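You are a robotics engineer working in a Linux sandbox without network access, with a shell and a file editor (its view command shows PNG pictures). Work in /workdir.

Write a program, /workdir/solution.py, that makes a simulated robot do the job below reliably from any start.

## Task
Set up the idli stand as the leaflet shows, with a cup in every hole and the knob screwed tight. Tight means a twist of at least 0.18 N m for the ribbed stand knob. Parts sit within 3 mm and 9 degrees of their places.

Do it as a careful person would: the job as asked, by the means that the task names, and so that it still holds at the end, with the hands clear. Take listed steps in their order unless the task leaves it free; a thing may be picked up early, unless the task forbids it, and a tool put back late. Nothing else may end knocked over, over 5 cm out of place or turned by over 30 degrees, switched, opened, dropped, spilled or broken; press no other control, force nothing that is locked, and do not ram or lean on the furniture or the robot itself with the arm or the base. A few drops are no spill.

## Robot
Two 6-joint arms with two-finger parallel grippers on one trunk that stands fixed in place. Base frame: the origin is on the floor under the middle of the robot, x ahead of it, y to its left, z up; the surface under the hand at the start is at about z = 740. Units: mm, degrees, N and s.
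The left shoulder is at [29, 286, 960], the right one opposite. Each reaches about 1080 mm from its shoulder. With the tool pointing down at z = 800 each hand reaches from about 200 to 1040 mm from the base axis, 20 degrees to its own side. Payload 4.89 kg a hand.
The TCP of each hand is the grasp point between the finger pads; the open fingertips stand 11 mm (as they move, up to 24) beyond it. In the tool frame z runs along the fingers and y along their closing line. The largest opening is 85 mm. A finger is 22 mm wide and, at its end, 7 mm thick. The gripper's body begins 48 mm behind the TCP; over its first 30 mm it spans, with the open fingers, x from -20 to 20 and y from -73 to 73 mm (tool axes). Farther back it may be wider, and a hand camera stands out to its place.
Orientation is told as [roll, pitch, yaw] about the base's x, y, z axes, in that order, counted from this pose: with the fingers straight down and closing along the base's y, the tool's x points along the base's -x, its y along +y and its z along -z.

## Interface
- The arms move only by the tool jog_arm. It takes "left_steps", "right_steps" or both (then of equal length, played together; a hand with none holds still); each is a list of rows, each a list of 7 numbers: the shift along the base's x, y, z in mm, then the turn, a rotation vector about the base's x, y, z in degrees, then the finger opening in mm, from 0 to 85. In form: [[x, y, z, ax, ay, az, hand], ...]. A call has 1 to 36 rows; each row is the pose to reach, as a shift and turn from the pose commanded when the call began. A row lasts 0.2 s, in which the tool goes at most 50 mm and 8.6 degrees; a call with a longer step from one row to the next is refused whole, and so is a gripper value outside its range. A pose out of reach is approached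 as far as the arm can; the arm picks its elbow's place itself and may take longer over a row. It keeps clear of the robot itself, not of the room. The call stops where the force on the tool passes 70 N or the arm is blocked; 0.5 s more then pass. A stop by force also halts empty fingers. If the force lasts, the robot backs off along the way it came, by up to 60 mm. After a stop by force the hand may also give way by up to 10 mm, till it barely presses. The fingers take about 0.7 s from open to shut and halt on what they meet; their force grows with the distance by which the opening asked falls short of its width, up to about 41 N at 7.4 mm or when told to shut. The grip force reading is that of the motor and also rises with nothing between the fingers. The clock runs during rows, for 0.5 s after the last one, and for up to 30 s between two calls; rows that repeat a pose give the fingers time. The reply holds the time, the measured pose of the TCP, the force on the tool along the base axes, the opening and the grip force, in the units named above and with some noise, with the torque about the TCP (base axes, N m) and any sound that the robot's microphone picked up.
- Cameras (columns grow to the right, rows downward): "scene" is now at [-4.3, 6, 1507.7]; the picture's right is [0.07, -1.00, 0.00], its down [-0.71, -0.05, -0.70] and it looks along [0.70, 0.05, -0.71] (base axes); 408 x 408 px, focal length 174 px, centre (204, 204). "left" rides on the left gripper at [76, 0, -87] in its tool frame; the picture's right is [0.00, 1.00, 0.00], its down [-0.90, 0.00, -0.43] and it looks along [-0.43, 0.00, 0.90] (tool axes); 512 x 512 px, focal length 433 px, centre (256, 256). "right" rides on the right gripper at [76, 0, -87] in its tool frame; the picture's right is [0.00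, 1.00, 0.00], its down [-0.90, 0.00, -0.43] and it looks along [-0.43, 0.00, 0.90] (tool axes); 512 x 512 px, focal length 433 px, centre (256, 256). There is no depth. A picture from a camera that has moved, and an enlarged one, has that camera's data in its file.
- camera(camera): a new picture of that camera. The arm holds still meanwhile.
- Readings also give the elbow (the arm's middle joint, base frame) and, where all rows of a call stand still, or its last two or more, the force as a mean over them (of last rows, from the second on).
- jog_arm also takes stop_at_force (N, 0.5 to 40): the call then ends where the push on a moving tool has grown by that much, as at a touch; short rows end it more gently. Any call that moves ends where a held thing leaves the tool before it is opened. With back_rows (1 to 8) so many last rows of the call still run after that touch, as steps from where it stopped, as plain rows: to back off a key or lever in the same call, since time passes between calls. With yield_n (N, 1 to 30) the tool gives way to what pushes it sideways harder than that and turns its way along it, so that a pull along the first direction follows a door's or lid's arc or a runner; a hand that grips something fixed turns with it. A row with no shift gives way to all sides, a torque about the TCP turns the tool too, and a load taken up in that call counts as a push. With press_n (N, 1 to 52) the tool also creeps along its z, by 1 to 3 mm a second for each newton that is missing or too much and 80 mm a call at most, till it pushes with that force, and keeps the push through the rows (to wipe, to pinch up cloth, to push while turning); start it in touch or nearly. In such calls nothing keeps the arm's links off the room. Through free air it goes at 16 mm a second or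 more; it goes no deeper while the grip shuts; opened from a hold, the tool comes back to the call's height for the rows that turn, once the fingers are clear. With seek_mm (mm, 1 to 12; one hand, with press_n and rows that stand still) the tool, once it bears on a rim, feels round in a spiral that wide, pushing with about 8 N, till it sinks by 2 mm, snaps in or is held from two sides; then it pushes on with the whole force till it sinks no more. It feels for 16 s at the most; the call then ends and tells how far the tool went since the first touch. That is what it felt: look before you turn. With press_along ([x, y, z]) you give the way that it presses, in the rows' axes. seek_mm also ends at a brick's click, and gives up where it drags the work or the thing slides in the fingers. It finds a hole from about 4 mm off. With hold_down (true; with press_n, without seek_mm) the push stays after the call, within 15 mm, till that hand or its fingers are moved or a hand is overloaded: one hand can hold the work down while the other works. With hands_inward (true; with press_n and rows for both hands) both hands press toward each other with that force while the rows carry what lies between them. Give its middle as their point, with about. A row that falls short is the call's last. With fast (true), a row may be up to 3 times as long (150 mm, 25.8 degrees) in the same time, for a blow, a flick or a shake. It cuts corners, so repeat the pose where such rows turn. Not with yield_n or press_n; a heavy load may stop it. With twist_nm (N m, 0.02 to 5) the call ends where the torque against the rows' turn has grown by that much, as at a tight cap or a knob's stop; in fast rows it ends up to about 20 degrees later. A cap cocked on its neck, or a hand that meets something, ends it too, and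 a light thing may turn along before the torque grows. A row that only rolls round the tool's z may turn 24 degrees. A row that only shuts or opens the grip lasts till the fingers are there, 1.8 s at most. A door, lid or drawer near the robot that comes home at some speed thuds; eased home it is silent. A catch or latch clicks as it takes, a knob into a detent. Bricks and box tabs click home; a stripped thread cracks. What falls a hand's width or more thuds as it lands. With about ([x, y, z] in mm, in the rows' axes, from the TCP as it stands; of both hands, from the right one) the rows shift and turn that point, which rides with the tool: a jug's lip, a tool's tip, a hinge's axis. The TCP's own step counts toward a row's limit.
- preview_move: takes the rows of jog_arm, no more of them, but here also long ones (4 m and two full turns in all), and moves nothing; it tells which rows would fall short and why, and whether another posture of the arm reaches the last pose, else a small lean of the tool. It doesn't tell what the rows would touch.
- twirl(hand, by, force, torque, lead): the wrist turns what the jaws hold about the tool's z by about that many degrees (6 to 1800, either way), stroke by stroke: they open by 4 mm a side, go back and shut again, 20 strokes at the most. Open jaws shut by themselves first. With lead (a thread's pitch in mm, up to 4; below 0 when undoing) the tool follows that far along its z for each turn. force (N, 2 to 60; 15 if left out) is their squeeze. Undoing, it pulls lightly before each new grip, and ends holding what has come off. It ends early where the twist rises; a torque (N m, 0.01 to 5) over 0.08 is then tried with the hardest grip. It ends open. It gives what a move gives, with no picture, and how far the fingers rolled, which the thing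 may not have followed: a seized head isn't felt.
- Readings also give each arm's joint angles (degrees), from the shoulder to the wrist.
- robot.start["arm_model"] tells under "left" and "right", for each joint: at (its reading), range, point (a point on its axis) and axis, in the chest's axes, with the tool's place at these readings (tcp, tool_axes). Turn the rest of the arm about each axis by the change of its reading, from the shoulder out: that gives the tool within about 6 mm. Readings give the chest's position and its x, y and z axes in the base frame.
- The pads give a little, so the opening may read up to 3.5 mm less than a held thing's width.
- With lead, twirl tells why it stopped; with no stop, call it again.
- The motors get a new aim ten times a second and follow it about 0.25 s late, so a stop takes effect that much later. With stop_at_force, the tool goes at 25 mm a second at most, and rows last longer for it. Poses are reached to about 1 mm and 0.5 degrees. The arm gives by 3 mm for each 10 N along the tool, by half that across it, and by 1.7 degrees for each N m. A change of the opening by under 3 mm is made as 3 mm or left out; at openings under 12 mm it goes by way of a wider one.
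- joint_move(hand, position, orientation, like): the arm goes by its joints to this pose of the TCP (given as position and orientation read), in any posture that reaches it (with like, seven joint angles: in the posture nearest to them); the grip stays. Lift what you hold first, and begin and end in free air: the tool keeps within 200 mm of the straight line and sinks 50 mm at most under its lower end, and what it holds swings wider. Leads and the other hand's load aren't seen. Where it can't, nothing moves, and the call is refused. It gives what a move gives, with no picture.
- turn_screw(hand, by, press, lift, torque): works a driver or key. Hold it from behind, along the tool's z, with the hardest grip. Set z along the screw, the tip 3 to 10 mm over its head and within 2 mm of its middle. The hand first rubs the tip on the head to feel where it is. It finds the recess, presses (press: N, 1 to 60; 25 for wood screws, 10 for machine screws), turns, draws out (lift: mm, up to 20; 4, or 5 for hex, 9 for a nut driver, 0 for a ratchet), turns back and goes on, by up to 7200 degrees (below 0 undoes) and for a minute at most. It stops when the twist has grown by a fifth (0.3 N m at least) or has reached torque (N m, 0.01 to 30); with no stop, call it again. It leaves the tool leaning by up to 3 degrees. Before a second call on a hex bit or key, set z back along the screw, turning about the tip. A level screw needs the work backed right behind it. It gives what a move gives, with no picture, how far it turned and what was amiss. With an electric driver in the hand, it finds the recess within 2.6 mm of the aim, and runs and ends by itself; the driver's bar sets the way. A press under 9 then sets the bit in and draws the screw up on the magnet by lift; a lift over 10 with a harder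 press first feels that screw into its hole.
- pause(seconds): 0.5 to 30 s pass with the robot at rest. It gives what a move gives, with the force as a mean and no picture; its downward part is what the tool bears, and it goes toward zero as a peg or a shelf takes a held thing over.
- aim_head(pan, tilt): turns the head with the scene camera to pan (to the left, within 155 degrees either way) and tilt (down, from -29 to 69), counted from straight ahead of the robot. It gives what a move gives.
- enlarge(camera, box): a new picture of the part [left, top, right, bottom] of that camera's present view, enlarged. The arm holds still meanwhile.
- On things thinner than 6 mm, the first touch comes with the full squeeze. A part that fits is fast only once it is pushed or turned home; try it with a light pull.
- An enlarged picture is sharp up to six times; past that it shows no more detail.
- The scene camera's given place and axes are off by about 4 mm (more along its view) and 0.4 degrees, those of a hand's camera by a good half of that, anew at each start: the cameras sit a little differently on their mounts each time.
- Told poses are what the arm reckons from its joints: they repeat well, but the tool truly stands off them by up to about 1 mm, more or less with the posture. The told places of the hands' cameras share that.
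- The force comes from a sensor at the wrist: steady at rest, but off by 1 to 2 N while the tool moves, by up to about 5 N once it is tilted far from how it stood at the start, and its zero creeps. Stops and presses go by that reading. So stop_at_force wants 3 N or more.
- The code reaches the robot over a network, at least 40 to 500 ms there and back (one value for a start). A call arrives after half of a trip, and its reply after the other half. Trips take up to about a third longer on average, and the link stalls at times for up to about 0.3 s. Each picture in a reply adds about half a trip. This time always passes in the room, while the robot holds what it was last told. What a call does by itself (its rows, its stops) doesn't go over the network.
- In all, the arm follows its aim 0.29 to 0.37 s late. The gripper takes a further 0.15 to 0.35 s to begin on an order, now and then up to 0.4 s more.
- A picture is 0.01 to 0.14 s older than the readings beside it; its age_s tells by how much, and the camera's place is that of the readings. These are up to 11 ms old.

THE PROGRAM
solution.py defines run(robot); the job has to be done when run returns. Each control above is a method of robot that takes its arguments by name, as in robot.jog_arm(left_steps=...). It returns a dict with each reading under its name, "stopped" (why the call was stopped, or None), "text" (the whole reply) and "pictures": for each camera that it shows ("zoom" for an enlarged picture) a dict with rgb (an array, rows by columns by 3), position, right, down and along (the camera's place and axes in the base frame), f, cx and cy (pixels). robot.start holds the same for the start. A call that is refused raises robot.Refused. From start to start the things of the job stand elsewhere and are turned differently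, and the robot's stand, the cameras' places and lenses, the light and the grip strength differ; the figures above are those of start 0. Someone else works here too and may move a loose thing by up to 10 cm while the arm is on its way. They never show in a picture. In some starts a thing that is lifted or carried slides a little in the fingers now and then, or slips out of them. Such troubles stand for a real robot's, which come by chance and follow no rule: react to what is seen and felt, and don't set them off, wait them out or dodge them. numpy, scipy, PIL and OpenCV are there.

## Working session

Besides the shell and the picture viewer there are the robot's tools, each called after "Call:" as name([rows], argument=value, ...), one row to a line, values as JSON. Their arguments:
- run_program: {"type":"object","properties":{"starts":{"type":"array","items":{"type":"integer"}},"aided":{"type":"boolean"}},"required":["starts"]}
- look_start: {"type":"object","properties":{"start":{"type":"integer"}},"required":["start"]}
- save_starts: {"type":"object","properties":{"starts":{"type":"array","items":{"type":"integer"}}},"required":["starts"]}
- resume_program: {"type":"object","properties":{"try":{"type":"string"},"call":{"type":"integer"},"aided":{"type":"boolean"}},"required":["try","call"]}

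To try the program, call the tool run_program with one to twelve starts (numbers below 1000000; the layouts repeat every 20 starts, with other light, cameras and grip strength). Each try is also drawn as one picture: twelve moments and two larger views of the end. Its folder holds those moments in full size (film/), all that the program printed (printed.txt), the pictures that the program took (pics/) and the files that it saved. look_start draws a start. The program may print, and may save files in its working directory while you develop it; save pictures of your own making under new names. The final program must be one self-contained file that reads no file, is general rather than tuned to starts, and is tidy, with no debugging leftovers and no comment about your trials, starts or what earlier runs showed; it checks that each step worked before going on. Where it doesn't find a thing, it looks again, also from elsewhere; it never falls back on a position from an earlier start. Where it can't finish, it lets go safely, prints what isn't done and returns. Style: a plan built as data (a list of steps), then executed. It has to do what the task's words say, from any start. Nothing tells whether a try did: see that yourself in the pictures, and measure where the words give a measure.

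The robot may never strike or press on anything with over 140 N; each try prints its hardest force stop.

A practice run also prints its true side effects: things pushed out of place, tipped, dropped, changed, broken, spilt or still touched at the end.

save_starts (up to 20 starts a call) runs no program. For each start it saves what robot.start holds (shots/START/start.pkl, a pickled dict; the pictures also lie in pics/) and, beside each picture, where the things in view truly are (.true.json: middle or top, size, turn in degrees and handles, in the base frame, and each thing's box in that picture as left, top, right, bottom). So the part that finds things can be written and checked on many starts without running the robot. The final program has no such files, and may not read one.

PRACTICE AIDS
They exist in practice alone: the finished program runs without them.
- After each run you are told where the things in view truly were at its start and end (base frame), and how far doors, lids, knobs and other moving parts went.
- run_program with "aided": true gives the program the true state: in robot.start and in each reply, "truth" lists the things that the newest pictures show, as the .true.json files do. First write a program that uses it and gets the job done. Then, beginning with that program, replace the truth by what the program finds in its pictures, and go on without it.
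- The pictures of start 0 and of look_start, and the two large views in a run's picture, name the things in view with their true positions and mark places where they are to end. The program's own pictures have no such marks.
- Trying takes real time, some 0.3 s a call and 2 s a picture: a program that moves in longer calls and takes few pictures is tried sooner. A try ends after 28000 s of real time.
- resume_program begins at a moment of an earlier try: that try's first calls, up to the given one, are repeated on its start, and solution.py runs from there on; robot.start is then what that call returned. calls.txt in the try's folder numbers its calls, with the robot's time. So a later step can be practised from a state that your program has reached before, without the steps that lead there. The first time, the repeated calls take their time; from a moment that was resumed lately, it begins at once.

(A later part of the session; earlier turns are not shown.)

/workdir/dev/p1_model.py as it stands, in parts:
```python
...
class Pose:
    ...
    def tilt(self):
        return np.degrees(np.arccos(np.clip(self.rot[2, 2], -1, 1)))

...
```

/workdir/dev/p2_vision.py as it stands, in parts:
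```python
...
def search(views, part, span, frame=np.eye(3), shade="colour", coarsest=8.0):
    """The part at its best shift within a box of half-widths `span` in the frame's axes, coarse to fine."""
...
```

Call:
run_program(starts=[24,27,28,29,30,32,33,34,36,37,38,39])

```text
start 24: the program ran to its end; ended at 1320 s after 517 calls; force stops 0; side effects: none; picture: runs/016_start24/film.png
truly, at the start (base frame, mm): idli stand foot middle [623.0, 114.0, 821.0], turned 174.0 degrees; four-hole steamer plate middle [521.0, 485.0, 755.0], turned -90.0 degrees; idli cup middle [470.0, -51.0, 757.0], turned -86.0 degrees; idli cup middle [476.0, -137.0, 757.0], turned -86.0 degrees; idli cup middle [483.0, -223.0, 757.0], turned -86.0 degrees; idli cup middle [489.0, -309.0, 757.0], turned -86.0 degrees; four-hole steamer plate middle [521.0, 301.0, 755.0], turned -90.0 degrees; idli cup middle [556.0, -45.0, 757.0], turned -86.0 degrees; idli cup middle [580.0, -168.0, 757.0], turned -180.0 degrees; idli cup middle [763.0, -119.0, 753.0], turned 46.0 degrees; idli cup middle [575.0, -302.0, 757.0], turned -86.0 degrees; four-hole steamer plate middle [705.0, 301.0, 755.0], turned -90.0 degrees; idli cup middle [669.0, -41.0, 757.0], turned 86.0 degrees; idli cup middle [648.0, -124.0, 757.0], turned -86.0 degrees; idli cup middle [755.0, -222.0, 753.0], turned 35.0 degrees; idli cup middle [756.0, -319.0, 753.0], turned 114.0 degrees
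truly, at the end (base frame, mm): idli stand foot middle [623.0, 114.0, 821.0], turned 174.0 degrees; four-hole steamer plate middle [623.0, 114.0, 787.0], turned 174.0 degrees; idli cup middle [653.0, 78.0, 874.0], turned -162.0 degrees; idli cup middle [593.0, 149.0, 874.0], turned 32.0 degrees; four-hole steamer plate middle [622.0, 114.0, 833.0], turned -96.0 degrees; idli cup middle [587.0, 84.0, 874.0], turned 130.0 degrees; idli cup middle [586.0, 85.0, 828.0], turned -146.0 degrees; idli cup middle [586.0, 84.0, 782.0], turned -41.0 degrees; four-hole steamer plate middle [623.0, 114.0, 879.0], turned -95.0 degrees; idli cup middle [658.0, 145.0, 874.0], turned 101.0 degrees; idli cup middle [593.0, 150.0, 828.0], turned -93.0 degrees; ribbed stand knob middle [623.0, 114.0, 906.0], turned 123.0 degrees; tier tray middle [613.0, 393.0, 747.0], turned -90.0 degrees
The knob holds a twist of 0.31 N m.
The idli stand is set up.

start 27: the program ran to its end; ended at 1561 s after 624 calls; force stops 0; side effects: none; picture: runs/016_start27/film.png
truly, at the start (base frame, mm): idli stand foot middle [768.0, 55.0, 821.0], turned -87.0 degrees; black spacer middle [1004.0, 362.0, 752.0], turned 93.0 degrees; four-hole steamer plate middle [671.0, 435.0, 755.0], turned -90.0 degrees; idli cup middle [651.0, -102.0, 757.0], turned -92.0 degrees; idli cup middle [648.0, -188.0, 757.0], turned -92.0 degrees; idli cup middle [646.0, -274.0, 757.0], turned -92.0 degrees; idli cup middle [644.0, -360.0, 757.0], turned -92.0 degrees; four-hole steamer plate middle [671.0, 251.0, 755.0], turned -90.0 degrees; idli cup middle [737.0, -105.0, 757.0], turned -92.0 degrees; idli cup middle [734.0, -191.0, 757.0], turned -92.0 degrees; idli cup middle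 [903.0, -175.0, 753.0], turned 153.0 degrees; idli cup middle [730.0, -363.0, 757.0], turned -92.0 degrees; four-hole steamer plate middle [855.0, 251.0, 755.0], turned -90.0 degrees; idli cup middle [823.0, -107.0, 757.0], turned -92.0 degrees; idli cup middle [744.0, -272.0, 757.0], turned 62.0 degrees; idli cup middle [894.0, -291.0, 755.0], turned -113.0 degrees
truly, at the end (base frame, mm): idli stand foot middle [768.0, 55.0, 821.0], turned -87.0 degrees; black spacer middle [768.0, 55.0, 856.0], turned 76.0 degrees; four-hole steamer plate middle [768.0, 56.0, 787.0], turned -87.0 degrees; idli cup middle [801.0, 89.0, 828.0], turned -18.0 degrees; idli cup middle [803.0, 23.0, 874.0], turned -139.0 degrees; idli cup middle [734.0, 86.0, 874.0], turned 51.0 degrees; idli cup middle [734.0, 87.0, 828.0], turned -69.0 degrees; four-hole steamer plate middle [769.0, 55.0, 833.0], turned -88.0 degrees; idli cup middle [737.0, 21.0, 874.0], turned 150.0 degrees; idli cup middle [800.0, 89.0, 874.0], turned -69.0 degrees; four-hole steamer plate middle [769.0, 55.0, 879.0], turned -87.0 degrees; idli cup middle [737.0, 21.0, 828.0], turned 124.0 degrees; ribbed stand knob middle [768.0, 55.0, 906.0], turned -16.0 degrees
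slide plate 1 down the rod: the plate has slipped out of the left hand
set cup 4 into plate 1: the fingers did not close on the cup
slide plate 3 down the rod: the plate has slipped out of the left hand
The knob holds a twist of 0.32 N m.
The idli stand is set up.

start 28: the program ran to its end; ended at 1316 s after 533 calls; force stops 0; side effects: none; picture: runs/016_start28/film.png
truly, at the start (base frame, mm): idli stand foot middle [827.0, 61.0, 821.0], turned 129.0 degrees; four-hole steamer plate middle [671.0, 435.0, 755.0], turned -90.0 degrees; idli cup middle [646.0, -100.0, 757.0], turned -93.0 degrees; idli cup middle [642.0, -186.0, 757.0], turned -93.0 degrees; idli cup middle [637.0, -272.0, 757.0], turned -93.0 degrees; idli cup middle [633.0, -358.0, 757.0], turned -93.0 degrees; black spacer middle [844.0, 360.0, 756.0], turned 9.0 degrees; four-hole steamer plate middle [671.0, 251.0, 755.0], turned -90.0 degrees; idli cup middle [732.0, -105.0, 757.0], turned -93.0 degrees; idli cup middle [727.0, -191.0, 757.0], turned -93.0 degrees; idli cup middle [706.0, -284.0, 757.0], turned -94.0 degrees; idli cup middle [718.0, -362.0, 757.0], turned -93.0 degrees; black spacer middle [926.0, 422.0, 756.0], turned -46.0 degrees; four-hole steamer plate middle [855.0, 251.0, 755.0], turned -90.0 degrees; idli cup middle [816.0, -88.0, 757.0], turned 7.0 degrees; idli cup middle [813.0, -195.0, 757.0], turned -93.0 degrees
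truly, at the end (base frame, mm): idli stand foot middle [827.0, 61.0, 821.0], turned 128.0 degrees; four-hole steamer plate middle [828.0, 61.0, 787.0], turned -142.0 degrees; idli cup middle [782.0, 66.0, 874.0], turned -45.0 degrees; idli cup middle [781.0, 66.0, 828.0], turned -35.0 degrees; black spacer middle [828.0, 61.0, 810.0], turned -13.0 degrees; four-hole steamer plate middle [827.0, 61.0, 833.0], turned -141.0 degrees; idli cup middle [822.0, 15.0, 874.0], turned -15.0 degrees; idli cup middle [833.0, 107.0, 874.0], turned -5.0 degrees; idli cup middle [781.0, 67.0, 782.0], turned -15.0 degrees; black spacer middle [827.0, 61.0, 856.0], turned -77.0 degrees; four-hole steamer plate middle [828.0, 61.0, 879.0], turned -142.0 degrees; idli cup middle [874.0, 56.0, 874.0], turned -4.0 degrees; idli cup middle [833.0, 108.0, 828.0], turned -144.0 degrees; ribbed stand knob middle [827.0, 61.0, 906.0], turned -48.0 degrees
The knob holds a twist of 0.30 N m.
The idli stand is set up.

start 29: the program ran to its end; ended at 1423 s after 521 calls; force stops 0; side effects: none; picture: runs/016_start29/film.png
truly, at the start (base frame, mm): idli stand foot middle [799.0, 70.0, 821.0], turned -89.0 degrees; four-hole steamer plate middle [667.0, 429.0, 755.0], turned -89.0 degrees; idli cup middle [652.0, -98.0, 757.0], turned -90.0 degrees; idli cup middle [652.0, -184.0, 757.0], turned -90.0 degrees; idli cup middle [652.0, -270.0, 757.0], turned -90.0 degrees; idli cup middle [652.0, -356.0, 757.0], turned -90.0 degrees; four-hole steamer plate middle [669.0, 245.0, 755.0], turned -89.0 degrees; idli cup middle [738.0, -98.0, 757.0], turned -90.0 degrees; idli cup middle [738.0, -184.0, 757.0], turned -90.0 degrees; idli cup middle [814.0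, -258.0, 757.0], turned -42.0 degrees; idli cup middle [738.0, -356.0, 757.0], turned -90.0 degrees; black spacer middle [970.0, 336.0, 752.0], turned 10.0 degrees; four-hole steamer plate middle [853.0, 247.0, 755.0], turned -89.0 degrees; idli cup middle [916.0, -303.0, 753.0], turned 13.0 degrees; idli cup middle [900.0, -122.0, 755.0], turned -169.0 degrees; idli cup middle [931.0, -203.0, 753.0], turned -91.0 degrees
truly, at the end (base frame, mm): idli stand foot middle [798.0, 70.0, 821.0], turned -89.0 degrees; four-hole steamer plate middle [798.0, 71.0, 787.0], turned -89.0 degrees; idli cup middle [766.0, 38.0, 874.0], turned -30.0 degrees; four-hole steamer plate middle [798.0, 70.0, 833.0], turned -90.0 degrees; idli cup middle [832.0, 38.0, 828.0], turned -100.0 degrees; idli cup middle [832.0, 38.0, 874.0], turned -141.0 degrees; idli cup middle [831.0, 104.0, 874.0], turned -11.0 degrees; idli cup middle [765.0, 38.0, 828.0], turned -30.0 degrees; black spacer middle [799.0, 71.0, 856.0], turned -9.0 degrees; four-hole steamer plate middle [799.0, 70.0, 879.0], turned -90.0 degrees; idli cup middle [765.0, 103.0, 874.0], turned -168.0 degrees; idli cup middle [765.0, 103.0, 828.0], turned -91.0 degrees; idli cup middle [766.0, 37.0, 782.0], turned 48.0 degrees; ribbed stand knob middle [798.0, 70.0, 906.0], turned 149.0 degrees
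The knob holds a twist of 0.31 N m.
The idli stand is set up.

start 30: the program ran to its end; ended at 1430 s after 583 calls; force stops 0; side effects: none; picture: runs/016_start30/film.png
truly, at the start (base frame, mm): idli stand foot middle [751.0, 108.0, 821.0], turned -172.0 degrees; four-hole steamer plate middle [621.0, 485.0, 755.0], turned -90.0 degrees; idli cup middle [602.0, -48.0, 757.0], turned -90.0 degrees; idli cup middle [602.0, -134.0, 757.0], turned -90.0 degrees; idli cup middle [602.0, -220.0, 757.0], turned -90.0 degrees; idli cup middle [602.0, -306.0, 757.0], turned -90.0 degrees; four-hole steamer plate middle [621.0, 301.0, 755.0], turned -90.0 degrees; idli cup middle [688.0, -48.0, 757.0], turned -90.0 degrees; idli cup middle [688.0, -134.0, 757.0], turned -90.0 degrees; idli cup middle [747.0, -214.0, 757.0], turned 132.0 degrees; idli cup middle [688.0, -306.0, 757.0], turned -90.0 degrees; black spacer middle [970.0, 395.0, 752.0], turned 148.0 degrees; four-hole steamer plate middle [805.0, 301.0, 755.0], turned -90.0 degrees; idli cup middle [773.0, -27.0, 757.0], turned 168.0 degrees; idli cup middle [767.0, -117.0, 757.0], turned 20.0 degrees; idli cup middle [857.0, -84.0, 753.0], turned 136.0 degrees
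truly, at the end (base frame, mm): idli stand foot middle [750.0, 108.0, 821.0], turned -172.0 degrees; four-hole steamer plate middle [750.0, 108.0, 787.0], turned -82.0 degrees; idli cup middle [778.0, 146.0, 782.0], turned -131.0 degrees; idli cup middle [722.0, 71.0, 874.0], turned -53.0 degrees; four-hole steamer plate middle [750.0, 108.0, 833.0], turned -82.0 degrees; idli cup middle [778.0, 144.0, 828.0], turned -11.0 degrees; idli cup middle [787.0, 80.0, 874.0], turned -132.0 degrees; idli cup middle [721.0, 71.0, 828.0], turned 169.0 degrees; idli cup middle [721.0, 70.0, 782.0], turned -32.0 degrees; black spacer middle [750.0, 108.0, 856.0], turned 166.0 degrees; four-hole steamer plate middle [750.0, 108.0, 879.0], turned -82.0 degrees; idli cup middle [713.0, 136.0, 874.0], turned 145.0 degrees; idli cup middle [778.0, 146.0, 874.0], turned 48.0 degrees; idli cup middle [713.0, 136.0, 828.0], turned 144.0 degrees; idli cup middle [712.0, 136.0, 782.0], turned 127.0 degrees; ribbed stand knob middle [750.0, 108.0, 906.0], turned -8.0 degrees
slide plate 1 down the rod: the plate has slipped out of the left hand
slide plate 1 down the rod: the plate has slipped out of the left hand
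The knob holds a twist of 0.32 N m.
The idli stand is set up.

start 32: the program ran to its end; ended at 1326 s after 539 calls; force stops 0; side effects: none; picture: runs/016_start32/film.png
truly, at the start (base frame, mm): idli stand foot middle [793.0, 174.0, 821.0], turned -171.0 degrees; four-hole steamer plate middle [668.0, 545.0, 755.0], turned -91.0 degrees; idli cup middle [623.0, 5.0, 757.0], turned -85.0 degrees; idli cup middle [630.0, -81.0, 757.0], turned -85.0 degrees; idli cup middle [637.0, -167.0, 757.0], turned -85.0 degrees; idli cup middle [645.0, -252.0, 757.0], turned -85.0 degrees; four-hole steamer plate middle [665.0, 361.0, 755.0], turned -91.0 degrees; idli cup middle [709.0, 12.0, 757.0], turned -85.0 degrees; idli cup middle [799.0, -22.0, 757.0], turned 111.0 degrees; idli cup middle [722.0, -146.0, 757.0], turned -9.0 degrees; idli cup middle [730.0, -245.0, 757.0], turned -85.0 degrees; four-hole steamer plate middle [849.0, 357.0, 755.0], turned -91.0 degrees; idli cup middle [911.0, 38.0, 753.0], turned -53.0 degrees; idli cup middle [958.0, -136.0, 753.0], turned -50.0 degrees; idli cup middle [799.0, -164.0, 757.0], turned 9.0 degrees; idli cup middle [816.0, -238.0, 757.0], turned -85.0 degrees
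truly, at the end (base frame, mm): idli stand foot middle [792.0, 174.0, 821.0], turned -171.0 degrees; four-hole steamer plate middle [792.0, 174.0, 833.0], turned -82.0 degrees; idli cup middle [822.0, 211.0, 782.0], turned -127.0 degrees; idli cup middle [754.0, 202.0, 874.0], turned -66.0 degrees; four-hole steamer plate middle [792.0, 174.0, 787.0], turned -83.0 degrees; idli cup middle [821.0, 211.0, 828.0], turned -7.0 degrees; idli cup middle [829.0, 146.0, 874.0], turned 98.0 degrees; idli cup middle [764.0, 137.0, 874.0], turned 40.0 degrees; idli cup middle [755.0, 203.0, 828.0], turned -67.0 degrees; four-hole steamer plate middle [792.0, 174.0, 879.0], turned -82.0 degrees; idli cup middle [820.0, 211.0, 874.0], turned -35.0 degrees; idli cup middle [755.0, 203.0, 782.0], turned -41.0 degrees; idli cup middle [764.0, 137.0, 828.0], turned 47.0 degrees; idli cup middle [764.0, 136.0, 782.0], turned -17.0 degrees; ribbed stand knob middle [792.0, 174.0, 906.0], turned 103.0 degrees
The knob holds a twist of 0.26 N m.
The idli stand is set up.

start 33: the program ran to its end; ended at 1342 s after 549 calls; force stops 0; side effects: none; picture: runs/016_start33/film.png
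truly, at the start (base frame, mm): idli stand foot middle [681.0, 169.0, 821.0], turned -98.0 degrees; four-hole steamer plate middle [621.0, 535.0, 755.0], turned -90.0 degrees; idli cup middle [602.0, 2.0, 757.0], turned -90.0 degrees; idli cup middle [602.0, -84.0, 757.0], turned -90.0 degrees; idli cup middle [602.0, -170.0, 757.0], turned -90.0 degrees; idli cup middle [602.0, -256.0, 757.0], turned -90.0 degrees; black spacer middle [939.0, 388.0, 752.0], turned 92.0 degrees; four-hole steamer plate middle [621.0, 351.0, 755.0], turned -90.0 degrees; idli cup middle [688.0, 2.0, 757.0], turned -90.0 degrees; idli cup middle [688.0, -84.0, 757.0], turned -90.0 degrees; idli cup middle [688.0, -170.0, 757.0], turned -90.0 degrees; idli cup middle [688.0, -256.0, 757.0], turned -90.0 degrees; four-hole steamer plate middle [805.0, 351.0, 755.0], turned -90.0 degrees; idli cup middle [797.0, 16.0, 757.0], turned 160.0 degrees; idli cup middle [765.0, -117.0, 757.0], turned -92.0 degrees; idli cup middle [866.0, -168.0, 753.0], turned 168.0 degrees
truly, at the end (base frame, mm): idli stand foot middle [681.0, 169.0, 821.0], turned -98.0 degrees; four-hole steamer plate middle [681.0, 169.0, 833.0], turned -99.0 degrees; idli cup middle [719.0, 196.0, 828.0], turned -27.0 degrees; idli cup middle [709.0, 131.0, 874.0], turned -159.0 degrees; idli cup middle [652.0, 205.0, 874.0], turned 32.0 degrees; idli cup middle [652.0, 206.0, 828.0], turned -89.0 degrees; black spacer middle [681.0, 169.0, 856.0], turned 94.0 degrees; four-hole steamer plate middle [682.0, 169.0, 787.0], turned -99.0 degrees; idli cup middle [643.0, 140.0, 874.0], turned -68.0 degrees; idli cup middle [718.0, 198.0, 874.0], turned -72.0 degrees; idli cup middle [643.0, 141.0, 828.0], turned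 -59.0 degrees; idli cup middle [644.0, 142.0, 782.0], turned -49.0 degrees; four-hole steamer plate middle [681.0, 169.0, 879.0], turned -97.0 degrees; ribbed stand knob middle [681.0, 169.0, 906.0], turned 159.0 degrees; tier tray middle [713.0, 443.0, 747.0], turned -90.0 degrees
slide spacer 1 down the rod: the fingers did not close on the spacer
The knob holds a twist of 0.31 N m.
The idli stand is set up.

start 34: the program ran to its end; ended at 1335 s after 560 calls; force stops 0; side effects: none; picture: runs/016_start34/film.png
truly, at the start (base frame, mm): idli stand foot middle [697.0, 79.0, 821.0], turned -92.0 degrees; black spacer middle [902.0, 350.0, 752.0], turned 155.0 degrees; four-hole steamer plate middle [571.0, 435.0, 755.0], turned -90.0 degrees; idli cup middle [547.0, -79.0, 757.0], turned -92.0 degrees; idli cup middle [543.0, -165.0, 757.0], turned -92.0 degrees; idli cup middle [540.0, -251.0, 757.0], turned -92.0 degrees; idli cup middle [537.0, -337.0, 757.0], turned -92.0 degrees; black spacer middle [816.0, 356.0, 756.0], turned 122.0 degrees; four-hole steamer plate middle [571.0, 251.0, 755.0], turned -90.0 degrees; idli cup middle [633.0, -83.0, 757.0], turned -92.0 degrees; idli cup middle [682.0, -175.0, 757.0], turned -55.0 degrees; idli cup middle [626.0, -255.0, 757.0], turned -92.0 degrees; idli cup middle [623.0, -340.0, 757.0], turned -92.0 degrees; four-hole steamer plate middle [755.0, 251.0, 755.0], turned -90.0 degrees; idli cup middle [719.0, -86.0, 757.0], turned -92.0 degrees; idli cup middle [816.0, -264.0, 753.0], turned -142.0 degrees
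truly, at the end (base frame, mm): idli stand foot middle [698.0, 79.0, 821.0], turned -93.0 degrees; black spacer middle [698.0, 79.0, 856.0], turned 152.0 degrees; four-hole steamer plate middle [698.0, 79.0, 787.0], turned -93.0 degrees; idli cup middle [729.0, 44.0, 874.0], turned -155.0 degrees; idli cup middle [664.0, 48.0, 874.0], turned 135.0 degrees; idli cup middle [733.0, 110.0, 874.0], turned -65.0 degrees; black spacer middle [698.0, 79.0, 764.0], turned 68.0 degrees; four-hole steamer plate middle [698.0, 79.0, 833.0], turned -93.0 degrees; idli cup middle [666.0, 114.0, 874.0], turned 29.0 degrees; idli cup middle [664.0, 48.0, 828.0], turned -28.0 degrees; idli cup middle [667.0, 113.0, 828.0], turned -85.0 degrees; idli cup middle [663.0, 47.0, 782.0], turned -44.0 degrees; four-hole steamer plate middle [698.0, 79.0, 879.0], turned -93.0 degrees; ribbed stand knob middle [698.0, 79.0, 906.0], turned -27.0 degrees; tier tray middle [663.0, 343.0, 747.0], turned -90.0 degrees
slide spacer 1 down the rod: the spacer is not where it was seen
The knob holds a twist of 0.34 N m.
The idli stand is set up.

start 36: the program ran to its end; ended at 1404 s after 551 calls; force stops 0; side effects: none; picture: runs/016_start36/film.png
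truly, at the start (base frame, mm): idli stand foot middle [731.0, 222.0, 821.0], turned -29.0 degrees; four-hole steamer plate middle [589.0, 608.0, 755.0], turned 9.0 degrees; idli cup middle [552.0, 52.0, 757.0], turned -90.0 degrees; idli cup middle [552.0, -34.0, 757.0], turned -90.0 degrees; idli cup middle [552.0, -120.0, 757.0], turned -90.0 degrees; idli cup middle [552.0, -206.0, 757.0], turned -90.0 degrees; black spacer middle [765.0, 531.0, 756.0], turned 103.0 degrees; four-hole steamer plate middle [565.0, 418.0, 755.0], turned -88.0 degrees; idli cup middle [638.0, 52.0, 757.0], turned -90.0 degrees; idli cup middle [745.0, -112.0, 757.0], turned 61.0 degrees; idli cup middle [818.0, 10.0, 753.0], turned -75.0 degrees; idli cup middle [638.0, -206.0, 757.0], turned -90.0 degrees; four-hole steamer plate middle [749.0, 426.0, 755.0], turned -88.0 degrees; idli cup middle [724.0, 52.0, 757.0], turned -90.0 degrees; idli cup middle [624.0, -37.0, 757.0], turned -72.0 degrees; idli cup middle [842.0, -141.0, 753.0], turned -64.0 degrees
truly, at the end (base frame, mm): idli stand foot middle [731.0, 222.0, 821.0], turned -29.0 degrees; four-hole steamer plate middle [732.0, 222.0, 833.0], turned -30.0 degrees; idli cup middle [719.0, 266.0, 874.0], turned -130.0 degrees; black spacer middle [732.0, 222.0, 810.0], turned 72.0 degrees; four-hole steamer plate middle [731.0, 222.0, 787.0], turned -119.0 degrees; idli cup middle [745.0, 177.0, 874.0], turned -11.0 degrees; idli cup middle [720.0, 267.0, 828.0], turned -116.0 degrees; idli cup middle [686.0, 210.0, 828.0], turned -81.0 degrees; four-hole steamer plate middle [732.0, 222.0, 879.0], turned -120.0 degrees; idli cup middle [777.0, 235.0, 874.0], turned -90.0 degrees; idli cup middle [686.0, 209.0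, 874.0], turned -72.0 degrees; idli cup middle [687.0, 209.0, 782.0], turned -80.0 degrees; ribbed stand knob middle [731.0, 222.0, 906.0], turned -131.0 degrees; tier tray middle [653.0, 514.0, 747.0], turned -88.0 degrees
slide spacer 1 down the rod: the fingers did not close on the spacer
The knob holds a twist of 0.35 N m.
The idli stand is set up.

start 37: the program ran to its end; ended at 1366 s after 561 calls; force stops 0; side effects: none; picture: runs/016_start37/film.png
truly, at the start (base frame, mm): idli stand foot middle [718.0, 58.0, 821.0], turned -7.0 degrees; four-hole steamer plate middle [621.0, 435.0, 755.0], turned -90.0 degrees; idli cup middle [601.0, -99.0, 757.0], turned -90.0 degrees; idli cup middle [601.0, -185.0, 757.0], turned -90.0 degrees; idli cup middle [601.0, -271.0, 757.0], turned -90.0 degrees; idli cup middle [601.0, -357.0, 757.0], turned -90.0 degrees; black spacer middle [809.0, 390.0, 756.0], turned 149.0 degrees; four-hole steamer plate middle [621.0, 251.0, 755.0], turned -90.0 degrees; idli cup middle [687.0, -99.0, 757.0], turned -90.0 degrees; idli cup middle [865.0, -287.0, 753.0], turned 138.0 degrees; idli cup middle [687.0, -271.0, 757.0], turned -90.0 degrees; idli cup middle [687.0, -357.0, 757.0], turned -90.0 degrees; black spacer middle [860.0, 422.0, 756.0], turned -67.0 degrees; four-hole steamer plate middle [805.0, 251.0, 755.0], turned -90.0 degrees; idli cup middle [794.0, -106.0, 757.0], turned -139.0 degrees; idli cup middle [686.0, -196.0, 757.0], turned 123.0 degrees
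truly, at the end (base frame, mm): idli stand foot middle [717.0, 59.0, 821.0], turned -9.0 degrees; four-hole steamer plate middle [717.0, 59.0, 787.0], turned -99.0 degrees; idli cup middle [679.0, 32.0, 874.0], turned 123.0 degrees; idli cup middle [690.0, 98.0, 874.0], turned 31.0 degrees; black spacer middle [718.0, 60.0, 764.0], turned 121.0 degrees; four-hole steamer plate middle [717.0, 60.0, 833.0], turned -99.0 degrees; idli cup middle [755.0, 87.0, 874.0], turned -88.0 degrees; idli cup middle [745.0, 22.0, 874.0], turned -171.0 degrees; idli cup middle [679.0, 32.0, 782.0], turned -38.0 degrees; black spacer middle [718.0, 59.0, 810.0], turned -96.0 degrees; four-hole steamer plate middle [717.0, 59.0, 879.0], turned -99.0 degrees; idli cup middle [689.0, 98.0, 828.0], turned -146.0 degrees; idli cup middle [679.0, 33.0, 828.0], turned 155.0 degrees; idli cup middle [690.0, 98.0, 782.0], turned -77.0 degrees; ribbed stand knob middle [717.0, 59.0, 906.0], turned 84.0 degrees
set cup 2 into plate 2: the cup does not show in the right hand
The knob holds a twist of 0.31 N m.
The idli stand is set up.

start 38: the program ran to its end; ended at 1414 s after 563 calls; force stops 0; side effects: none; picture: runs/016_start38/film.png
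truly, at the start (base frame, mm): idli stand foot middle [674.0, 106.0, 821.0], turned -154.0 degrees; black spacer middle [925.0, 374.0, 752.0], turned 43.0 degrees; four-hole steamer plate middle [571.0, 485.0, 755.0], turned -90.0 degrees; idli cup middle [552.0, -48.0, 757.0], turned -90.0 degrees; idli cup middle [552.0, -134.0, 757.0], turned -90.0 degrees; idli cup middle [552.0, -220.0, 757.0], turned -90.0 degrees; idli cup middle [552.0, -306.0, 757.0], turned -90.0 degrees; four-hole steamer plate middle [571.0, 301.0, 755.0], turned -90.0 degrees; idli cup middle [638.0, -48.0, 757.0], turned -90.0 degrees; idli cup middle [690.0, -143.0, 757.0], turned 36.0 degrees; idli cup middle [638.0, -220.0, 757.0], turned -90.0 degrees; idli cup middle [638.0, -306.0, 757.0], turned -90.0 degrees; black spacer middle [722.0, 407.0, 756.0], turned -124.0 degrees; four-hole steamer plate middle [755.0, 301.0, 755.0], turned -90.0 degrees; idli cup middle [728.0, -32.0, 757.0], turned -104.0 degrees; idli cup middle [829.0, -230.0, 753.0], turned -95.0 degrees
truly, at the end (base frame, mm): idli stand foot middle [674.0, 107.0, 821.0], turned -155.0 degrees; black spacer middle [674.0, 107.0, 856.0], turned 14.0 degrees; four-hole steamer plate middle [674.0, 107.0, 787.0], turned -155.0 degrees; idli cup middle [717.0, 91.0, 874.0], turned -125.0 degrees; idli cup middle [658.0, 64.0, 874.0], turned 156.0 degrees; idli cup middle [689.0, 150.0, 874.0], turned -46.0 degrees; four-hole steamer plate middle [674.0, 107.0, 833.0], turned -65.0 degrees; idli cup middle [631.0, 123.0, 874.0], turned 56.0 degrees; idli cup middle [658.0, 63.0, 828.0], turned 101.0 degrees; idli cup middle [629.0, 124.0, 828.0], turned -65.0 degrees; black spacer middle [673.0, 106.0,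 764.0], turned -150.0 degrees; four-hole steamer plate middle [674.0, 107.0, 879.0], turned -65.0 degrees; idli cup middle [717.0, 90.0, 828.0], turned 179.0 degrees; idli cup middle [630.0, 123.0, 782.0], turned 45.0 degrees; ribbed stand knob middle [674.0, 107.0, 906.0], turned -2.0 degrees; tier tray middle [663.0, 393.0, 747.0], turned -90.0 degrees
slide spacer 3 down the rod: the fingers did not close on the spacer
The knob holds a twist of 0.31 N m.
The idli stand is set up.

start 39: the program ran to its end; ended at 1256 s after 519 calls; force stops 0; side effects: none; picture: runs/016_start39/film.png
truly, at the start (base frame, mm): idli stand foot middle [697.0, 105.0, 821.0], turned 172.0 degrees; four-hole steamer plate middle [565.0, 487.0, 755.0], turned -91.0 degrees; idli cup middle [552.0, -48.0, 757.0], turned -90.0 degrees; idli cup middle [552.0, -134.0, 757.0], turned -90.0 degrees; idli cup middle [552.0, -220.0, 757.0], turned -90.0 degrees; idli cup middle [552.0, -306.0, 757.0], turned -90.0 degrees; black spacer middle [777.0, 443.0, 756.0], turned 0.0 degrees; four-hole steamer plate middle [562.0, 303.0, 755.0], turned -91.0 degrees; idli cup middle [638.0, -48.0, 757.0], turned -90.0 degrees; idli cup middle [637.0, -167.0, 757.0], turned 165.0 degrees; idli cup middle [817.0, -239.0, 753.0], turned 45.0 degrees; idli cup middle [638.0, -306.0, 757.0], turned -90.0 degrees; four-hole steamer plate middle [746.0, 300.0, 755.0], turned -91.0 degrees; idli cup middle [724.0, -48.0, 757.0], turned -90.0 degrees; idli cup middle [717.0, -173.0, 757.0], turned -167.0 degrees; idli cup middle [837.0, -145.0, 753.0], turned -10.0 degrees
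truly, at the end (base frame, mm): idli stand foot middle [697.0, 105.0, 821.0], turned 172.0 degrees; four-hole steamer plate middle [697.0, 105.0, 787.0], turned -98.0 degrees; idli cup middle [725.0, 68.0, 874.0], turned -159.0 degrees; idli cup middle [660.0, 78.0, 874.0], turned 121.0 degrees; idli cup middle [736.0, 133.0, 874.0], turned -70.0 degrees; idli cup middle [670.0, 143.0, 828.0], turned -89.0 degrees; black spacer middle [697.0, 104.0, 810.0], turned -29.0 degrees; four-hole steamer plate middle [697.0, 105.0, 833.0], turned -99.0 degrees; idli cup middle [670.0, 143.0, 874.0], turned 22.0 degrees; idli cup middle [660.0, 78.0, 828.0], turned -163.0 degrees; four-hole steamer plate middle [697.0, 105.0, 879.0], turned -99.0 degrees; idli cup middle [726.0, 68.0, 828.0], turned 170.0 degrees; idli cup middle [660.0, 78.0, 782.0], turned 11.0 degrees; ribbed stand knob middle [697.0, 105.0, 906.0], turned 69.0 degrees; tier tray middle [655.0, 393.0, 747.0], turned -91.0 degrees
The knob holds a twist of 0.33 N m.
The idli stand is set up.
```

View /workdir/runs/016_start37/film.png

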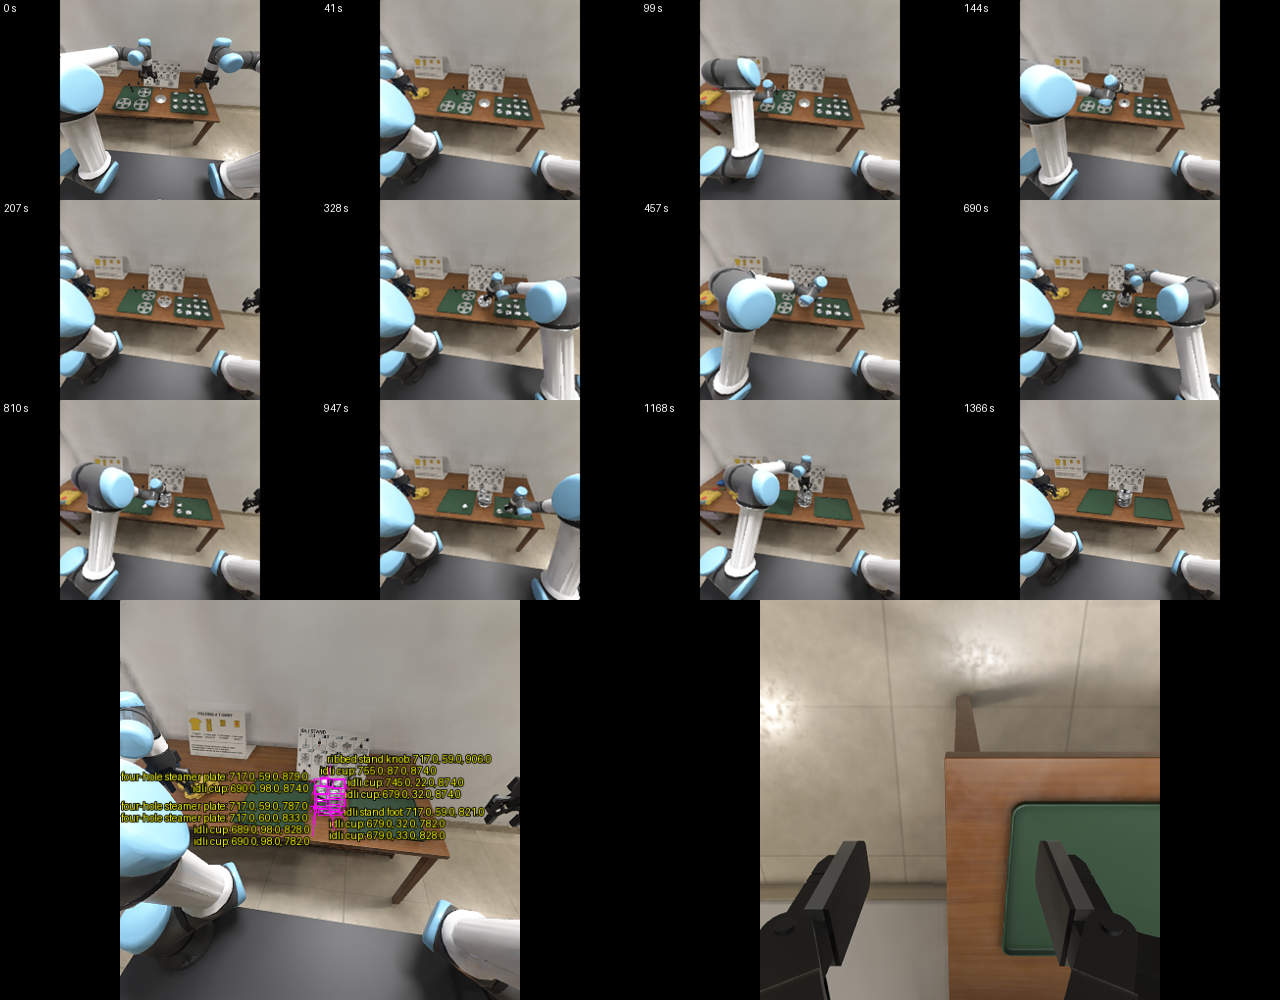

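```bash
cd /workdir; ls runs/016_start37 | grep -v "^o[0-9]"; ls runs/016_start37/film; for s in 24 27 28 29 30 32 33 34 36 37 38 39; do echo "== $s $(tail -1 runs/016_start$s/log.txt)"; grep -B3 TROUBLE runs/016_start$s/log.txt | cut -c1-170; grep press runs/016_start$s/log.txt | awk '{printf "%s ", $NF}'; echo; done
```

```text
calls.txt
film
film.png
log.txt
pics
printed.txt
solution.py
00_0s.png
01_41s.png
02_99s.png
03_144s.png
04_207s.png
05_328s.png
06_457s.png
07_690s.png
08_810s.png
09_947s.png
10_1168s.png
11_1366s.png
== 24 [517 t1320] END real 1916 cpu 174
0.01] 0.22] 0.26] 0.33] 0.32] 
== 27 [624 t1561] END real 2211 cpu 252
[74 t162]  take left plate [676.1 430.5 744. ] score 16.7 lean 37 yaw 9
[77 t170]   locate plate [670.6 436.4 743.7] y-0.1 tilt0.0 s0.64  moved [-5.5  5.9 -0.3]
[82 t181]    > stopped in row 4 (left hand): the held thing left the tool; the commanded pose is now the measured one [662.3, 434.5, 956.9] F [-0.4, -0.1, 0.2] M [0.04, 0
[82 t181] TROUBLE the plate has slipped out of the left hand
--
[191 t417]  take right cup [ 889.5 -173.8  744. ] score 13.7 lean 15 yaw 10
[194 t424]   locate cup [ 901.5 -174.5  739.4] y0.0 tilt0.0 s0.49  moved [12.  -0.6 -4.6]
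[196 t426]   locate cup [ 901.5 -174.5  739.4] y0.0 tilt0.0 s0.48  moved [ 0.  -0.1 -0. ]
[201 t436] TROUBLE the fingers did not close on the cup
--
[438 t963]  take left plate [854.4 246.  744. ] score 16.9 lean 37 yaw -21
[442 t975]   locate plate [854.6 252.7 743.9] y0.0 tilt0.0 s0.65  moved [ 0.2  6.7 -0.1]
[446 t983]    > stopped in row 2 (left hand): the held thing left the tool; the commanded pose is now the measured one [845.2, 255.9, 815.2] F [-1.3, -0.4, -0.2] M [0.09,
[446 t983] TROUBLE the plate has slipped out of the left hand
0.0] 0.28] 0.32] 0.39] 
== 28 [533 t1316] END real 1927 cpu 167
-0.01] 0.24] 0.26] 0.32] 0.3] 
== 29 [521 t1423] END real 2095 cpu 219
0.01] 0.22] 0.27] 0.3] 0.29] 0.29] 0.37] 0.32] 
== 30 [583 t1430] END real 2105 cpu 220
[72 t151]  take left plate [620.6 484.9 744. ] score 16.6 lean 37 yaw 20
[75 t159]   locate plate [619.1 484.5 743.6] y-0.2 tilt0.0 s0.63  moved [-1.5 -0.5 -0.4]
[79 t166]    > stopped in row 2 (left hand): the held thing left the tool; the commanded pose is now the measured one [610.4, 481.2, 815.0] F [2.2, 0.3, -0.8] M [-0.01, 0
[79 t166] TROUBLE the plate has slipped out of the left hand
--
[101 t215]  take left plate [620.4 485.5 744. ] score 16.6 lean 37 yaw 19
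[104 t222]   locate plate [618.9 485.  743.5] y-1.5 tilt0.0 s0.63  moved [-1.5 -0.4 -0.5]
[108 t230]    > stopped in row 2 (left hand): the held thing left the tool; the commanded pose is now the measured one [609.6, 482.6, 814.7] F [2.2, 0.1, -0.9] M [0.0, 0.
[108 t230] TROUBLE the plate has slipped out of the left hand
0.01] 0.16] 0.21] 0.21] 0.23] 0.28] 0.26] 
== 32 [539 t1326] END real 2048 cpu 211
0.01] 0.3] 0.26] 0.26] 0.24] 0.18] 0.27] 0.2] 0.23] 0.28] 0.28] 0.25] 0.21] 0.21] 
== 33 [549 t1342] END real 1933 cpu 174
[44 t100]  take left spacer [784.  573.9 744. ] score 17.0 lean 37 yaw 20
[47 t108]   locate spacer [785.2 570.7 742.7] y0.0 tilt0.0 s0.56  moved [ 1.3 -3.2 -1.3]
[47 t108]   locate knob [783.5 570.1 744. ] y0.0 tilt0.0 s0.14  moved [-0.5 -3.9  0. ]
[52 t120] TROUBLE the fingers did not close on the spacer
0.0] 0.3] 0.3] 
== 34 [560 t1335] END real 1968 cpu 183
[44 t101]   locate knob [839.4 357.1 755.4] y-2.2 tilt26.3 s0.13  moved [19.6  3.2 11.4]
[46 t109]   locate spacer [802.6 310.  762.2] y0.6 tilt58.6 s0.22  moved [-16.1 -17.9  -2.6]
[46 t109]   locate knob [830.8 329.6 774.6] y0.1 tilt28.8 s0.09  moved [12.1  1.7  9.8]
[46 t109] TROUBLE the spacer is not where it was seen
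0.05] 0.23] 0.28] 0.28] 0.29] 0.36] 0.34] 0.39] 0.52] 
== 36 [551 t1404] END real 2050 cpu 181
[41 t99]  take left spacer [709.2 602.5 744. ] score 17.0 lean 37 yaw 30
[44 t107]   locate spacer [706.7 600.  743.4] y0.0 tilt0.0 s0.54  moved [-2.5 -2.6 -0.6]
[44 t107]   locate knob [709.1 602.5 742.5] y-0.3 tilt10.2 s0.16  moved [-0.1 -0.  -1.5]
[49 t119] TROUBLE the fingers did not close on the spacer
0.01] 0.21] 0.26] 0.25] 0.29] 0.3] 0.26] 0.37] 0.35] 
== 37 [561 t1366] END real 2049 cpu 180
[262 t539]  take right cup [ 688.5 -267.7  744. ] score 14.5 lean 28 yaw 30
[265 t547]   locate cup [ 686.5 -269.8  744. ] y0.0 tilt0.0 s0.53  moved [-2.  -2.1 -0. ]
[272 t562]   measure_held cup [683.1  96.8 855.7] y-26.5 tilt5.6 s0.29  slid [-4.7  1.3  1.5] spun -0.1 w51.2
[272 t562] TROUBLE the cup does not show in the right hand
0.04] 0.27] 0.25] 0.29] 0.34] 0.4] 
== 38 [563 t1414] END real 2064 cpu 201
[336 t732]  take left spacer [924.3 370.  740. ] score 16.6 lean 37 yaw -40
[339 t740]   locate spacer [926.1 373.8 738.8] y0.0 tilt0.0 s0.50  moved [ 1.8  3.7 -1.2]
[339 t740]   locate knob [929.2 372.1 735.2] y0.0 tilt0.0 s0.15  moved [ 4.9  2.  -4.8]
[344 t752] TROUBLE the fingers did not close on the spacer
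-0.01] 0.21] 0.24] 0.26] 0.27] 0.32] 0.3] 
== 39 [519 t1256] END real 1885 cpu 169
-0.01] 0.21] 0.22] 0.27] 0.27] 0.32] 0.34] 
```

```bash
cd /workdir; grep -h "TROUBLE" runs/01[3-6]*/log.txt | sed 's/.*TROUBLE//' | sort | uniq -c | sort -rn; grep -B1 "slipped" runs/01[0-6]*/log.txt | grep "left the tool" | sed 's/the commanded pose is now the measured one//' | cut -c1-190; echo; grep -h measure_held runs/01[56]*/log.txt | python3 -c "
import sys,re,numpy as np
for l in sys.stdin:
    m=re.search(r'slid \[([^\]]*)\] spun (\S+)',l); v=np.array(m[1].split(),float); t=float(re.search(r'tilt(\S+)',l)[1])
    if np.linalg.norm(v)>3 or t>3 or abs(float(m[2]))>4: print(l.strip()[:170])
"; ls view; ls runs | head -30
```

```text
     21  the left hand did not arrive (it fell short)
     21  the knob is not tight
     13  the cup does not find its seat
     10  a cup does not sit in its hole
      9  the stand is not where it was
      6  the left hand has no clear way
      6  no cup is found
      5  the plate has slipped out of the left hand
      5  the cup does not sit in its place
      4  the cup cannot be seated as it is held
      3  the fingers did not close on the spacer
      2  the spacer is not where it was seen
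      2  the plate is not where it was seen
      2  the fingers did not close on the cup
      1  the spacer has slipped out of the left hand
      1  the fingers did not close on the plate
      1  the cup is not where it was seen
      1  the cup does not show in the right hand
      1  the cup does not show in the left hand
runs/012_start15/log.txt-[77 t155]    > stopped in row 13 (left hand): the held thing left the tool;  [820.3, 97.6, 903.0] F [-0.3, 0.6, 0.5] M [0.16, 0.35, 0.08] w 8.1
runs/012_start6/log.txt-[96 t176]    > stopped in row 26 (left hand): the held thing left the tool;  [790.8, 173.5, 908.0] F [0.3, 2.2, -4.2] M [-0.21, 0.05, -0.13] w 5.6
runs/013_start15/log.txt-[92 t192]    > stopped in row 22 (left hand): the held thing left the tool;  [821.6, 99.8, 804.0] F [0.1, -0.1, 4.9] M [-0.04, 0.26, 0.19] w 8.1
runs/014_start0/log.txt-[397 t975]    > stopped in row 5 (left hand): the held thing left the tool;  [794.0, 255.7, 952.3] F [0.1, -0.4, 0.9] M [0.02, 0.08, -0.03] w 0.0
runs/016_start27/log.txt-[82 t181]    > stopped in row 4 (left hand): the held thing left the tool;  [662.3, 434.5, 956.9] F [-0.4, -0.1, 0.2] M [0.04, 0.03, -0.03] w 0.0
runs/016_start27/log.txt-[446 t983]    > stopped in row 2 (left hand): the held thing left the tool;  [845.2, 255.9, 815.2] F [-1.3, -0.4, -0.2] M [0.09, -0.11, 0.02] w 0.0
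runs/016_start30/log.txt-[79 t166]    > stopped in row 2 (left hand): the held thing left the tool;  [610.4, 481.2, 815.0] F [2.2, 0.3, -0.8] M [-0.01, 0.16, 0.03] w 0.0
runs/016_start30/log.txt-[108 t230]    > stopped in row 2 (left hand): the held thing left the tool;  [609.6, 482.6, 814.7] F [2.2, 0.1, -0.9] M [0.0, 0.14, 0.03] w 0.0

[51 t111]   measure_held spacer [700.3  61.5 914.5] y-29.9 tilt6.0 s0.54  slid [1.2 0.3 0.6] spun -0.1 w22.8
[226 t459]   measure_held spacer [699.6  62.  914.5] y-20.2 tilt4.6 s0.51  slid [0.7 0.3 0.4] spun 0.0 w22.8
[373 t737]   measure_held spacer [701.   61.1 914.3] y9.9 tilt4.9 s0.55  slid [ 2.3  0.3 -0. ] spun 0.1 w22.8
[197 t441]   measure_held spacer [829.2  51.4 915.7] y-27.5 tilt4.5 s0.55  slid [ 1.7 -0.4  0.2] spun -0.0 w22.7
[200 t390]   measure_held spacer [622.4 111.8 915. ] y-25.9 tilt3.9 s0.54  slid [ 0.8 -0.8  0.1] spun -0.0 w22.4
[345 t661]   measure_held spacer [622.4 110.9 915.2] y-25.8 tilt3.5 s0.54  slid [ 0.9 -0.9 -0. ] spun -0.0 w22.8
[78 t175]   measure_held spacer [770.1  55.  914.4] y-26.9 tilt4.8 s0.55  slid [ 2.2 -0.2  0.1] spun -0.0 w22.7
[295 t691]   measure_held spacer [769.2  55.9 914. ] y-27.6 tilt3.8 s0.58  slid [-0.1 -0.2  0.4] spun -0.0 w22.3
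[442 t988]   measure_held spacer [769.7  55.7 914.3] y-17.6 tilt3.9 s0.56  slid [ 0.6 -0.2  0.4] spun -0.0 w22.7
[51 t120]   measure_held spacer [624.7 113.5 914.6] y-35.8 tilt4.9 s0.52  slid [ 0.8 -0.7  0.3] spun -0.1 w22.8
[340 t739]   measure_held spacer [623.1 112.8 914.6] y-25.3 tilt4.3 s0.54  slid [-0.1 -0.7  0.6] spun -0.1 w22.8
[53 t124]   measure_held spacer [766.9  59.  915.1] y-37.7 tilt5.1 s0.55  slid [0.4 2.  0.2] spun -0.1 w22.4
[417 t927]   measure_held spacer [767.3  58.4 915.2] y-17.5 tilt4.8 s0.55  slid [ 1.3  1.9 -0.3] spun -0.0 w22.8
[51 t128]   measure_held spacer [799.   72.8 914.6] y-19.0 tilt3.2 s0.56  slid [0.7 0.7 0. ] spun 0.0 w22.8
[346 t844]   measure_held spacer [798.4  71.7 915.1] y-18.7 tilt3.4 s0.55  slid [0.5 0.6 0.4] spun -0.0 w22.4
[52 t115]   measure_held spacer [791.9 176.  915.7] y-30.8 tilt3.1 s0.52  slid [-0.3  0.6  0.5] spun -0.0 w22.8
[225 t501]   measure_held spacer [731.9 220.  914.7] y-28.3 tilt3.3 s0.54  slid [ 1.4 -0.9 -0.2] spun -0.0 w22.7
[51 t114]   measure_held spacer [717.6  59.1 915.2] y-26.9 tilt4.0 s0.53  slid [-0.4  0.3  0.6] spun -0.0 w22.9
[82 t170]   measure_held plate [718.3  58.8 915.1] y-0.2 tilt0.6 s0.48  slid [-0.1  0.5  0.7] spun 6.4 w21.2
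[105 t232]   measure_held cup [756.1  90.6 805.2] y64.0 tilt0.8 s0.49  slid [ 1.3  0.5 -3.3] spun 0.0 w52.1
[199 t419]   measure_held spacer [716.9  59.2 915.3] y-26.6 tilt4.2 s0.48  slid [-0.8 -0.1  0.8] spun -0.0 w22.9
[272 t562]   measure_held cup [683.1  96.8 855.7] y-26.5 tilt5.6 s0.29  slid [-4.7  1.3  1.5] spun -0.1 w51.2
[376 t800]   measure_held spacer [717.9  60.  914.7] y-26.4 tilt3.3 s0.56  slid [-0.5  0.4  0.7] spun -0.0 w22.5
[51 t120]   measure_held spacer [673.6 106.3 914.9] y-25.7 tilt3.9 s0.57  slid [-0.1 -0.3  0.2] spun -0.0 w22.7
[232 t496]   measure_held plate [676.  106.1 908.5] y25.1 tilt0.1 s0.44  slid [ 0.5 -0.4 -5.9] spun 0.3 w20.7
[376 t824]   measure_held spacer [675.3 106.  914.6] y-24.4 tilt3.5 s0.57  slid [ 0.6 -0.3  0.1] spun -0.0 w22.7
[394 t821]   measure_held cup [732.7 134.3 894.6] y22.0 tilt0.3 s0.42  slid [-1.5 -0.2 -6.7] spun -0.0 w51.1
a.jpg
a.png
all.jpg
b.jpg
m0.jpg
m12.jpg
m16.jpg
m4.jpg
m8.jpg
002_start1
003_start0
004_start0
005_start0
006_start0
007_start0
008_start0
009_start11
009_start15
009_start16
009_start2
009_start5
009_start8
010_start0
010_start6
011_start0
012_start0
012_start15
012_start6
013_start0
013_start15
013_start2
013_start6
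014_start0
014_start15
014_start2
014_start6
015_start1
015_start3
015_start4
```

```bash
cd /workdir; sed -n 74,82p runs/016_start30/calls.txt | cut -c1-260; sed -n 104,110p runs/016_start30/calls.txt | cut -c1-260;  grep -n -A12 "\[108 t230\] TROUBLE" runs/016_start30/log.txt | cut -c1-200; ls runs/016_start30/pics | head -20; cat runs/016_start30/printed.txt; grep -h "measure_held plate" runs/016*/log.txt | sed 's/.*slid//' | tr '\n' ' '
```

```text
74 158.6 s jog_arm
75 158.7 s enlarge
76 161.1 s jog_arm
77 163.2 s jog_arm
78 165.0 s jog_arm
79 166.1 s jog_arm
80 168.3 s jog_arm
81 173.1 s jog_arm
82 174.3 s jog_arm
104 222.4 s enlarge
105 224.9 s jog_arm
106 227.0 s jog_arm
107 228.8 s jog_arm
108 229.9 s jog_arm
109 232.0 s jog_arm
110 236.6 s jog_arm
42:[108 t230] TROUBLE the plate has slipped out of the left hand
43-[116 t239]   find_stand foot [748.4 107.5 740. ] y8.0 tilt0.0 s0.70 
44-[116 t239]   detect p(621,301)0.63 p(805,301)0.61 p(621,487)0.59 c(688,-135)0.58 c(773,-28)0.58 c(688,-49)0.57 c(602,-49)0.57 c(602,-135)0.57 c(795,-307)0.55 c(767,-118)0.54 c(688,-307)0.54 c(602,-
45-[120 t255]   fit_stand foot [747.1 107.9 739.2] y8.0 tilt0.0 s0.47  moved [-1.3  0.4]
46-[120 t255]   inspect False plate [753.5 114.8 776.2] y-0.4 tilt9.1 s0.06  off [5.  7.9 0.9]
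47-[130 t278]   rod [8.  1.3] 
48-[130 t278]   sight_rod foot [748.1 107.7 740.2] y8.0 tilt0.0 s0.58  moved [ 1.  -0.2]
49-[130 t278]  take left plate [620.9 486.8 744. ] score 13.6 lean 37 yaw -22
50-[133 t286]   locate plate [619.3 486.7 743.5] y-2.6 tilt0.0 s0.67  moved [-1.6 -0.1 -0.5]
51-[140 t299]   measure_held plate [748.  107.4 915.3] y8.1 tilt0.2 s0.49  slid [0.4 0.3 0.4] spun -0.1 w21.7
52-[141 t299]   fit_stand foot [746.1 108.3 739.6] y8.0 tilt0.0 s0.49  moved [-2.1  0.6]
53-[148 t317]    > stopped in row 8 (left hand): touch [738.9, 109.8, 806.4] F [2.0, 0.3, 1.4] M [0.02, 0.29, -0.04] w 21.7
54-[148 t317]   lower over seat [ 0.4  0.2 -0.4]
000_left.json
000_left.png
000_right.json
000_right.png
000_scene.json
000_scene.png
007_scene.json
007_scene.png
008_zoom.json
008_zoom.png
009_zoom.json
009_zoom.png
010_zoom.json
010_zoom.png
013_zoom.json
013_zoom.png
015_zoom.json
015_zoom.png
018_zoom.json
018_zoom.png
slide plate 1 down the rod: the plate has slipped out of the left hand
slide plate 1 down the rod: the plate has slipped out of the left hand
The knob holds a twist of 0.32 N m.
The idli stand is set up.
 [ 1.2 -0.6  0.7] spun -0.3 w21.9  [ 0.9 -0.6  0.6] spun -0.2 w21.3  [ 0.1 -0.6  0.7] spun -0.2 w21.6  [0.8 1.9 0.6] spun 0.0 w21.6  [1.1 1.9 0.2] spun -0.2 w21.6  [0.8 1.9 0.3] spun -0.1 w21.6  [ 0.6 -1.  -0.6] spun -0.1 w21.6  [ 0.2 -1.  -0.1] spun -0.1 w20.7  [ 0.7 -1.  -0.3] spun -0.0 w20.7  [0.2 0.7 0.7] spun 0.2 w21.4  [0.3 0.8 0.6] spun -0.0 w21.4  [0.9 0.7 0.4] spun 0.0 w21.4  [0.4 0.3 0.4] spun -0.1 w21.7  [0.3 0.3 0.2] spun -0.0 w20.7  [0.5 0.3 0.3] spun 0.0 w20.7  [0.4 0.9 0.7] spun 0.0 w20.7  [-0.4  1.   0.6] spun -0.0 w21.7  [0.4 0.9 0.5] spun -0.1 w21.7  [ 1.  -1.4 -0.4] spun -0.0 w20.9  [ 1.1 -1.3 -0.2] spun -0.0 w21.7  [ 0.8 -1.4 -0.1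] spun -0.1 w20.9  [ 0.9 -1.1  0.4] spun 0.2 w21.7  [ 0.4 -1.2  0.5] spun 0.1 w21.7  [ 0.6 -1.2  0.3] spun 0.2 w21.7  [ 0.8 -1.   0.1] spun 0.2 w21.2  [ 1.  -0.9  0.2] spun 0.1 w21.6  [ 0.4 -1.  -0.2] spun 0.3 w21.6  [-0.1  0.5  0.7] spun 6.4 w21.2  [0.  0.5 1. ] spun -0.1 w21.6  [-0.1  0.5  1. ] spun -0.2 w21.6  [ 0.7 -0.2 -0.1] spun 0.4 w21.3  [ 0.5 -0.4 -5.9] spun 0.3 w20.7  [-0.1 -0.3  0.6] spun 0.3 w22.1  [ 0.2  0.7 -0.1] spun 0.2 w21.2  [0.3 0.7 0.2] spun 0.3 w21.6  [ 0.7  0.7 -0.1] spun 0.2 w20.9 
```

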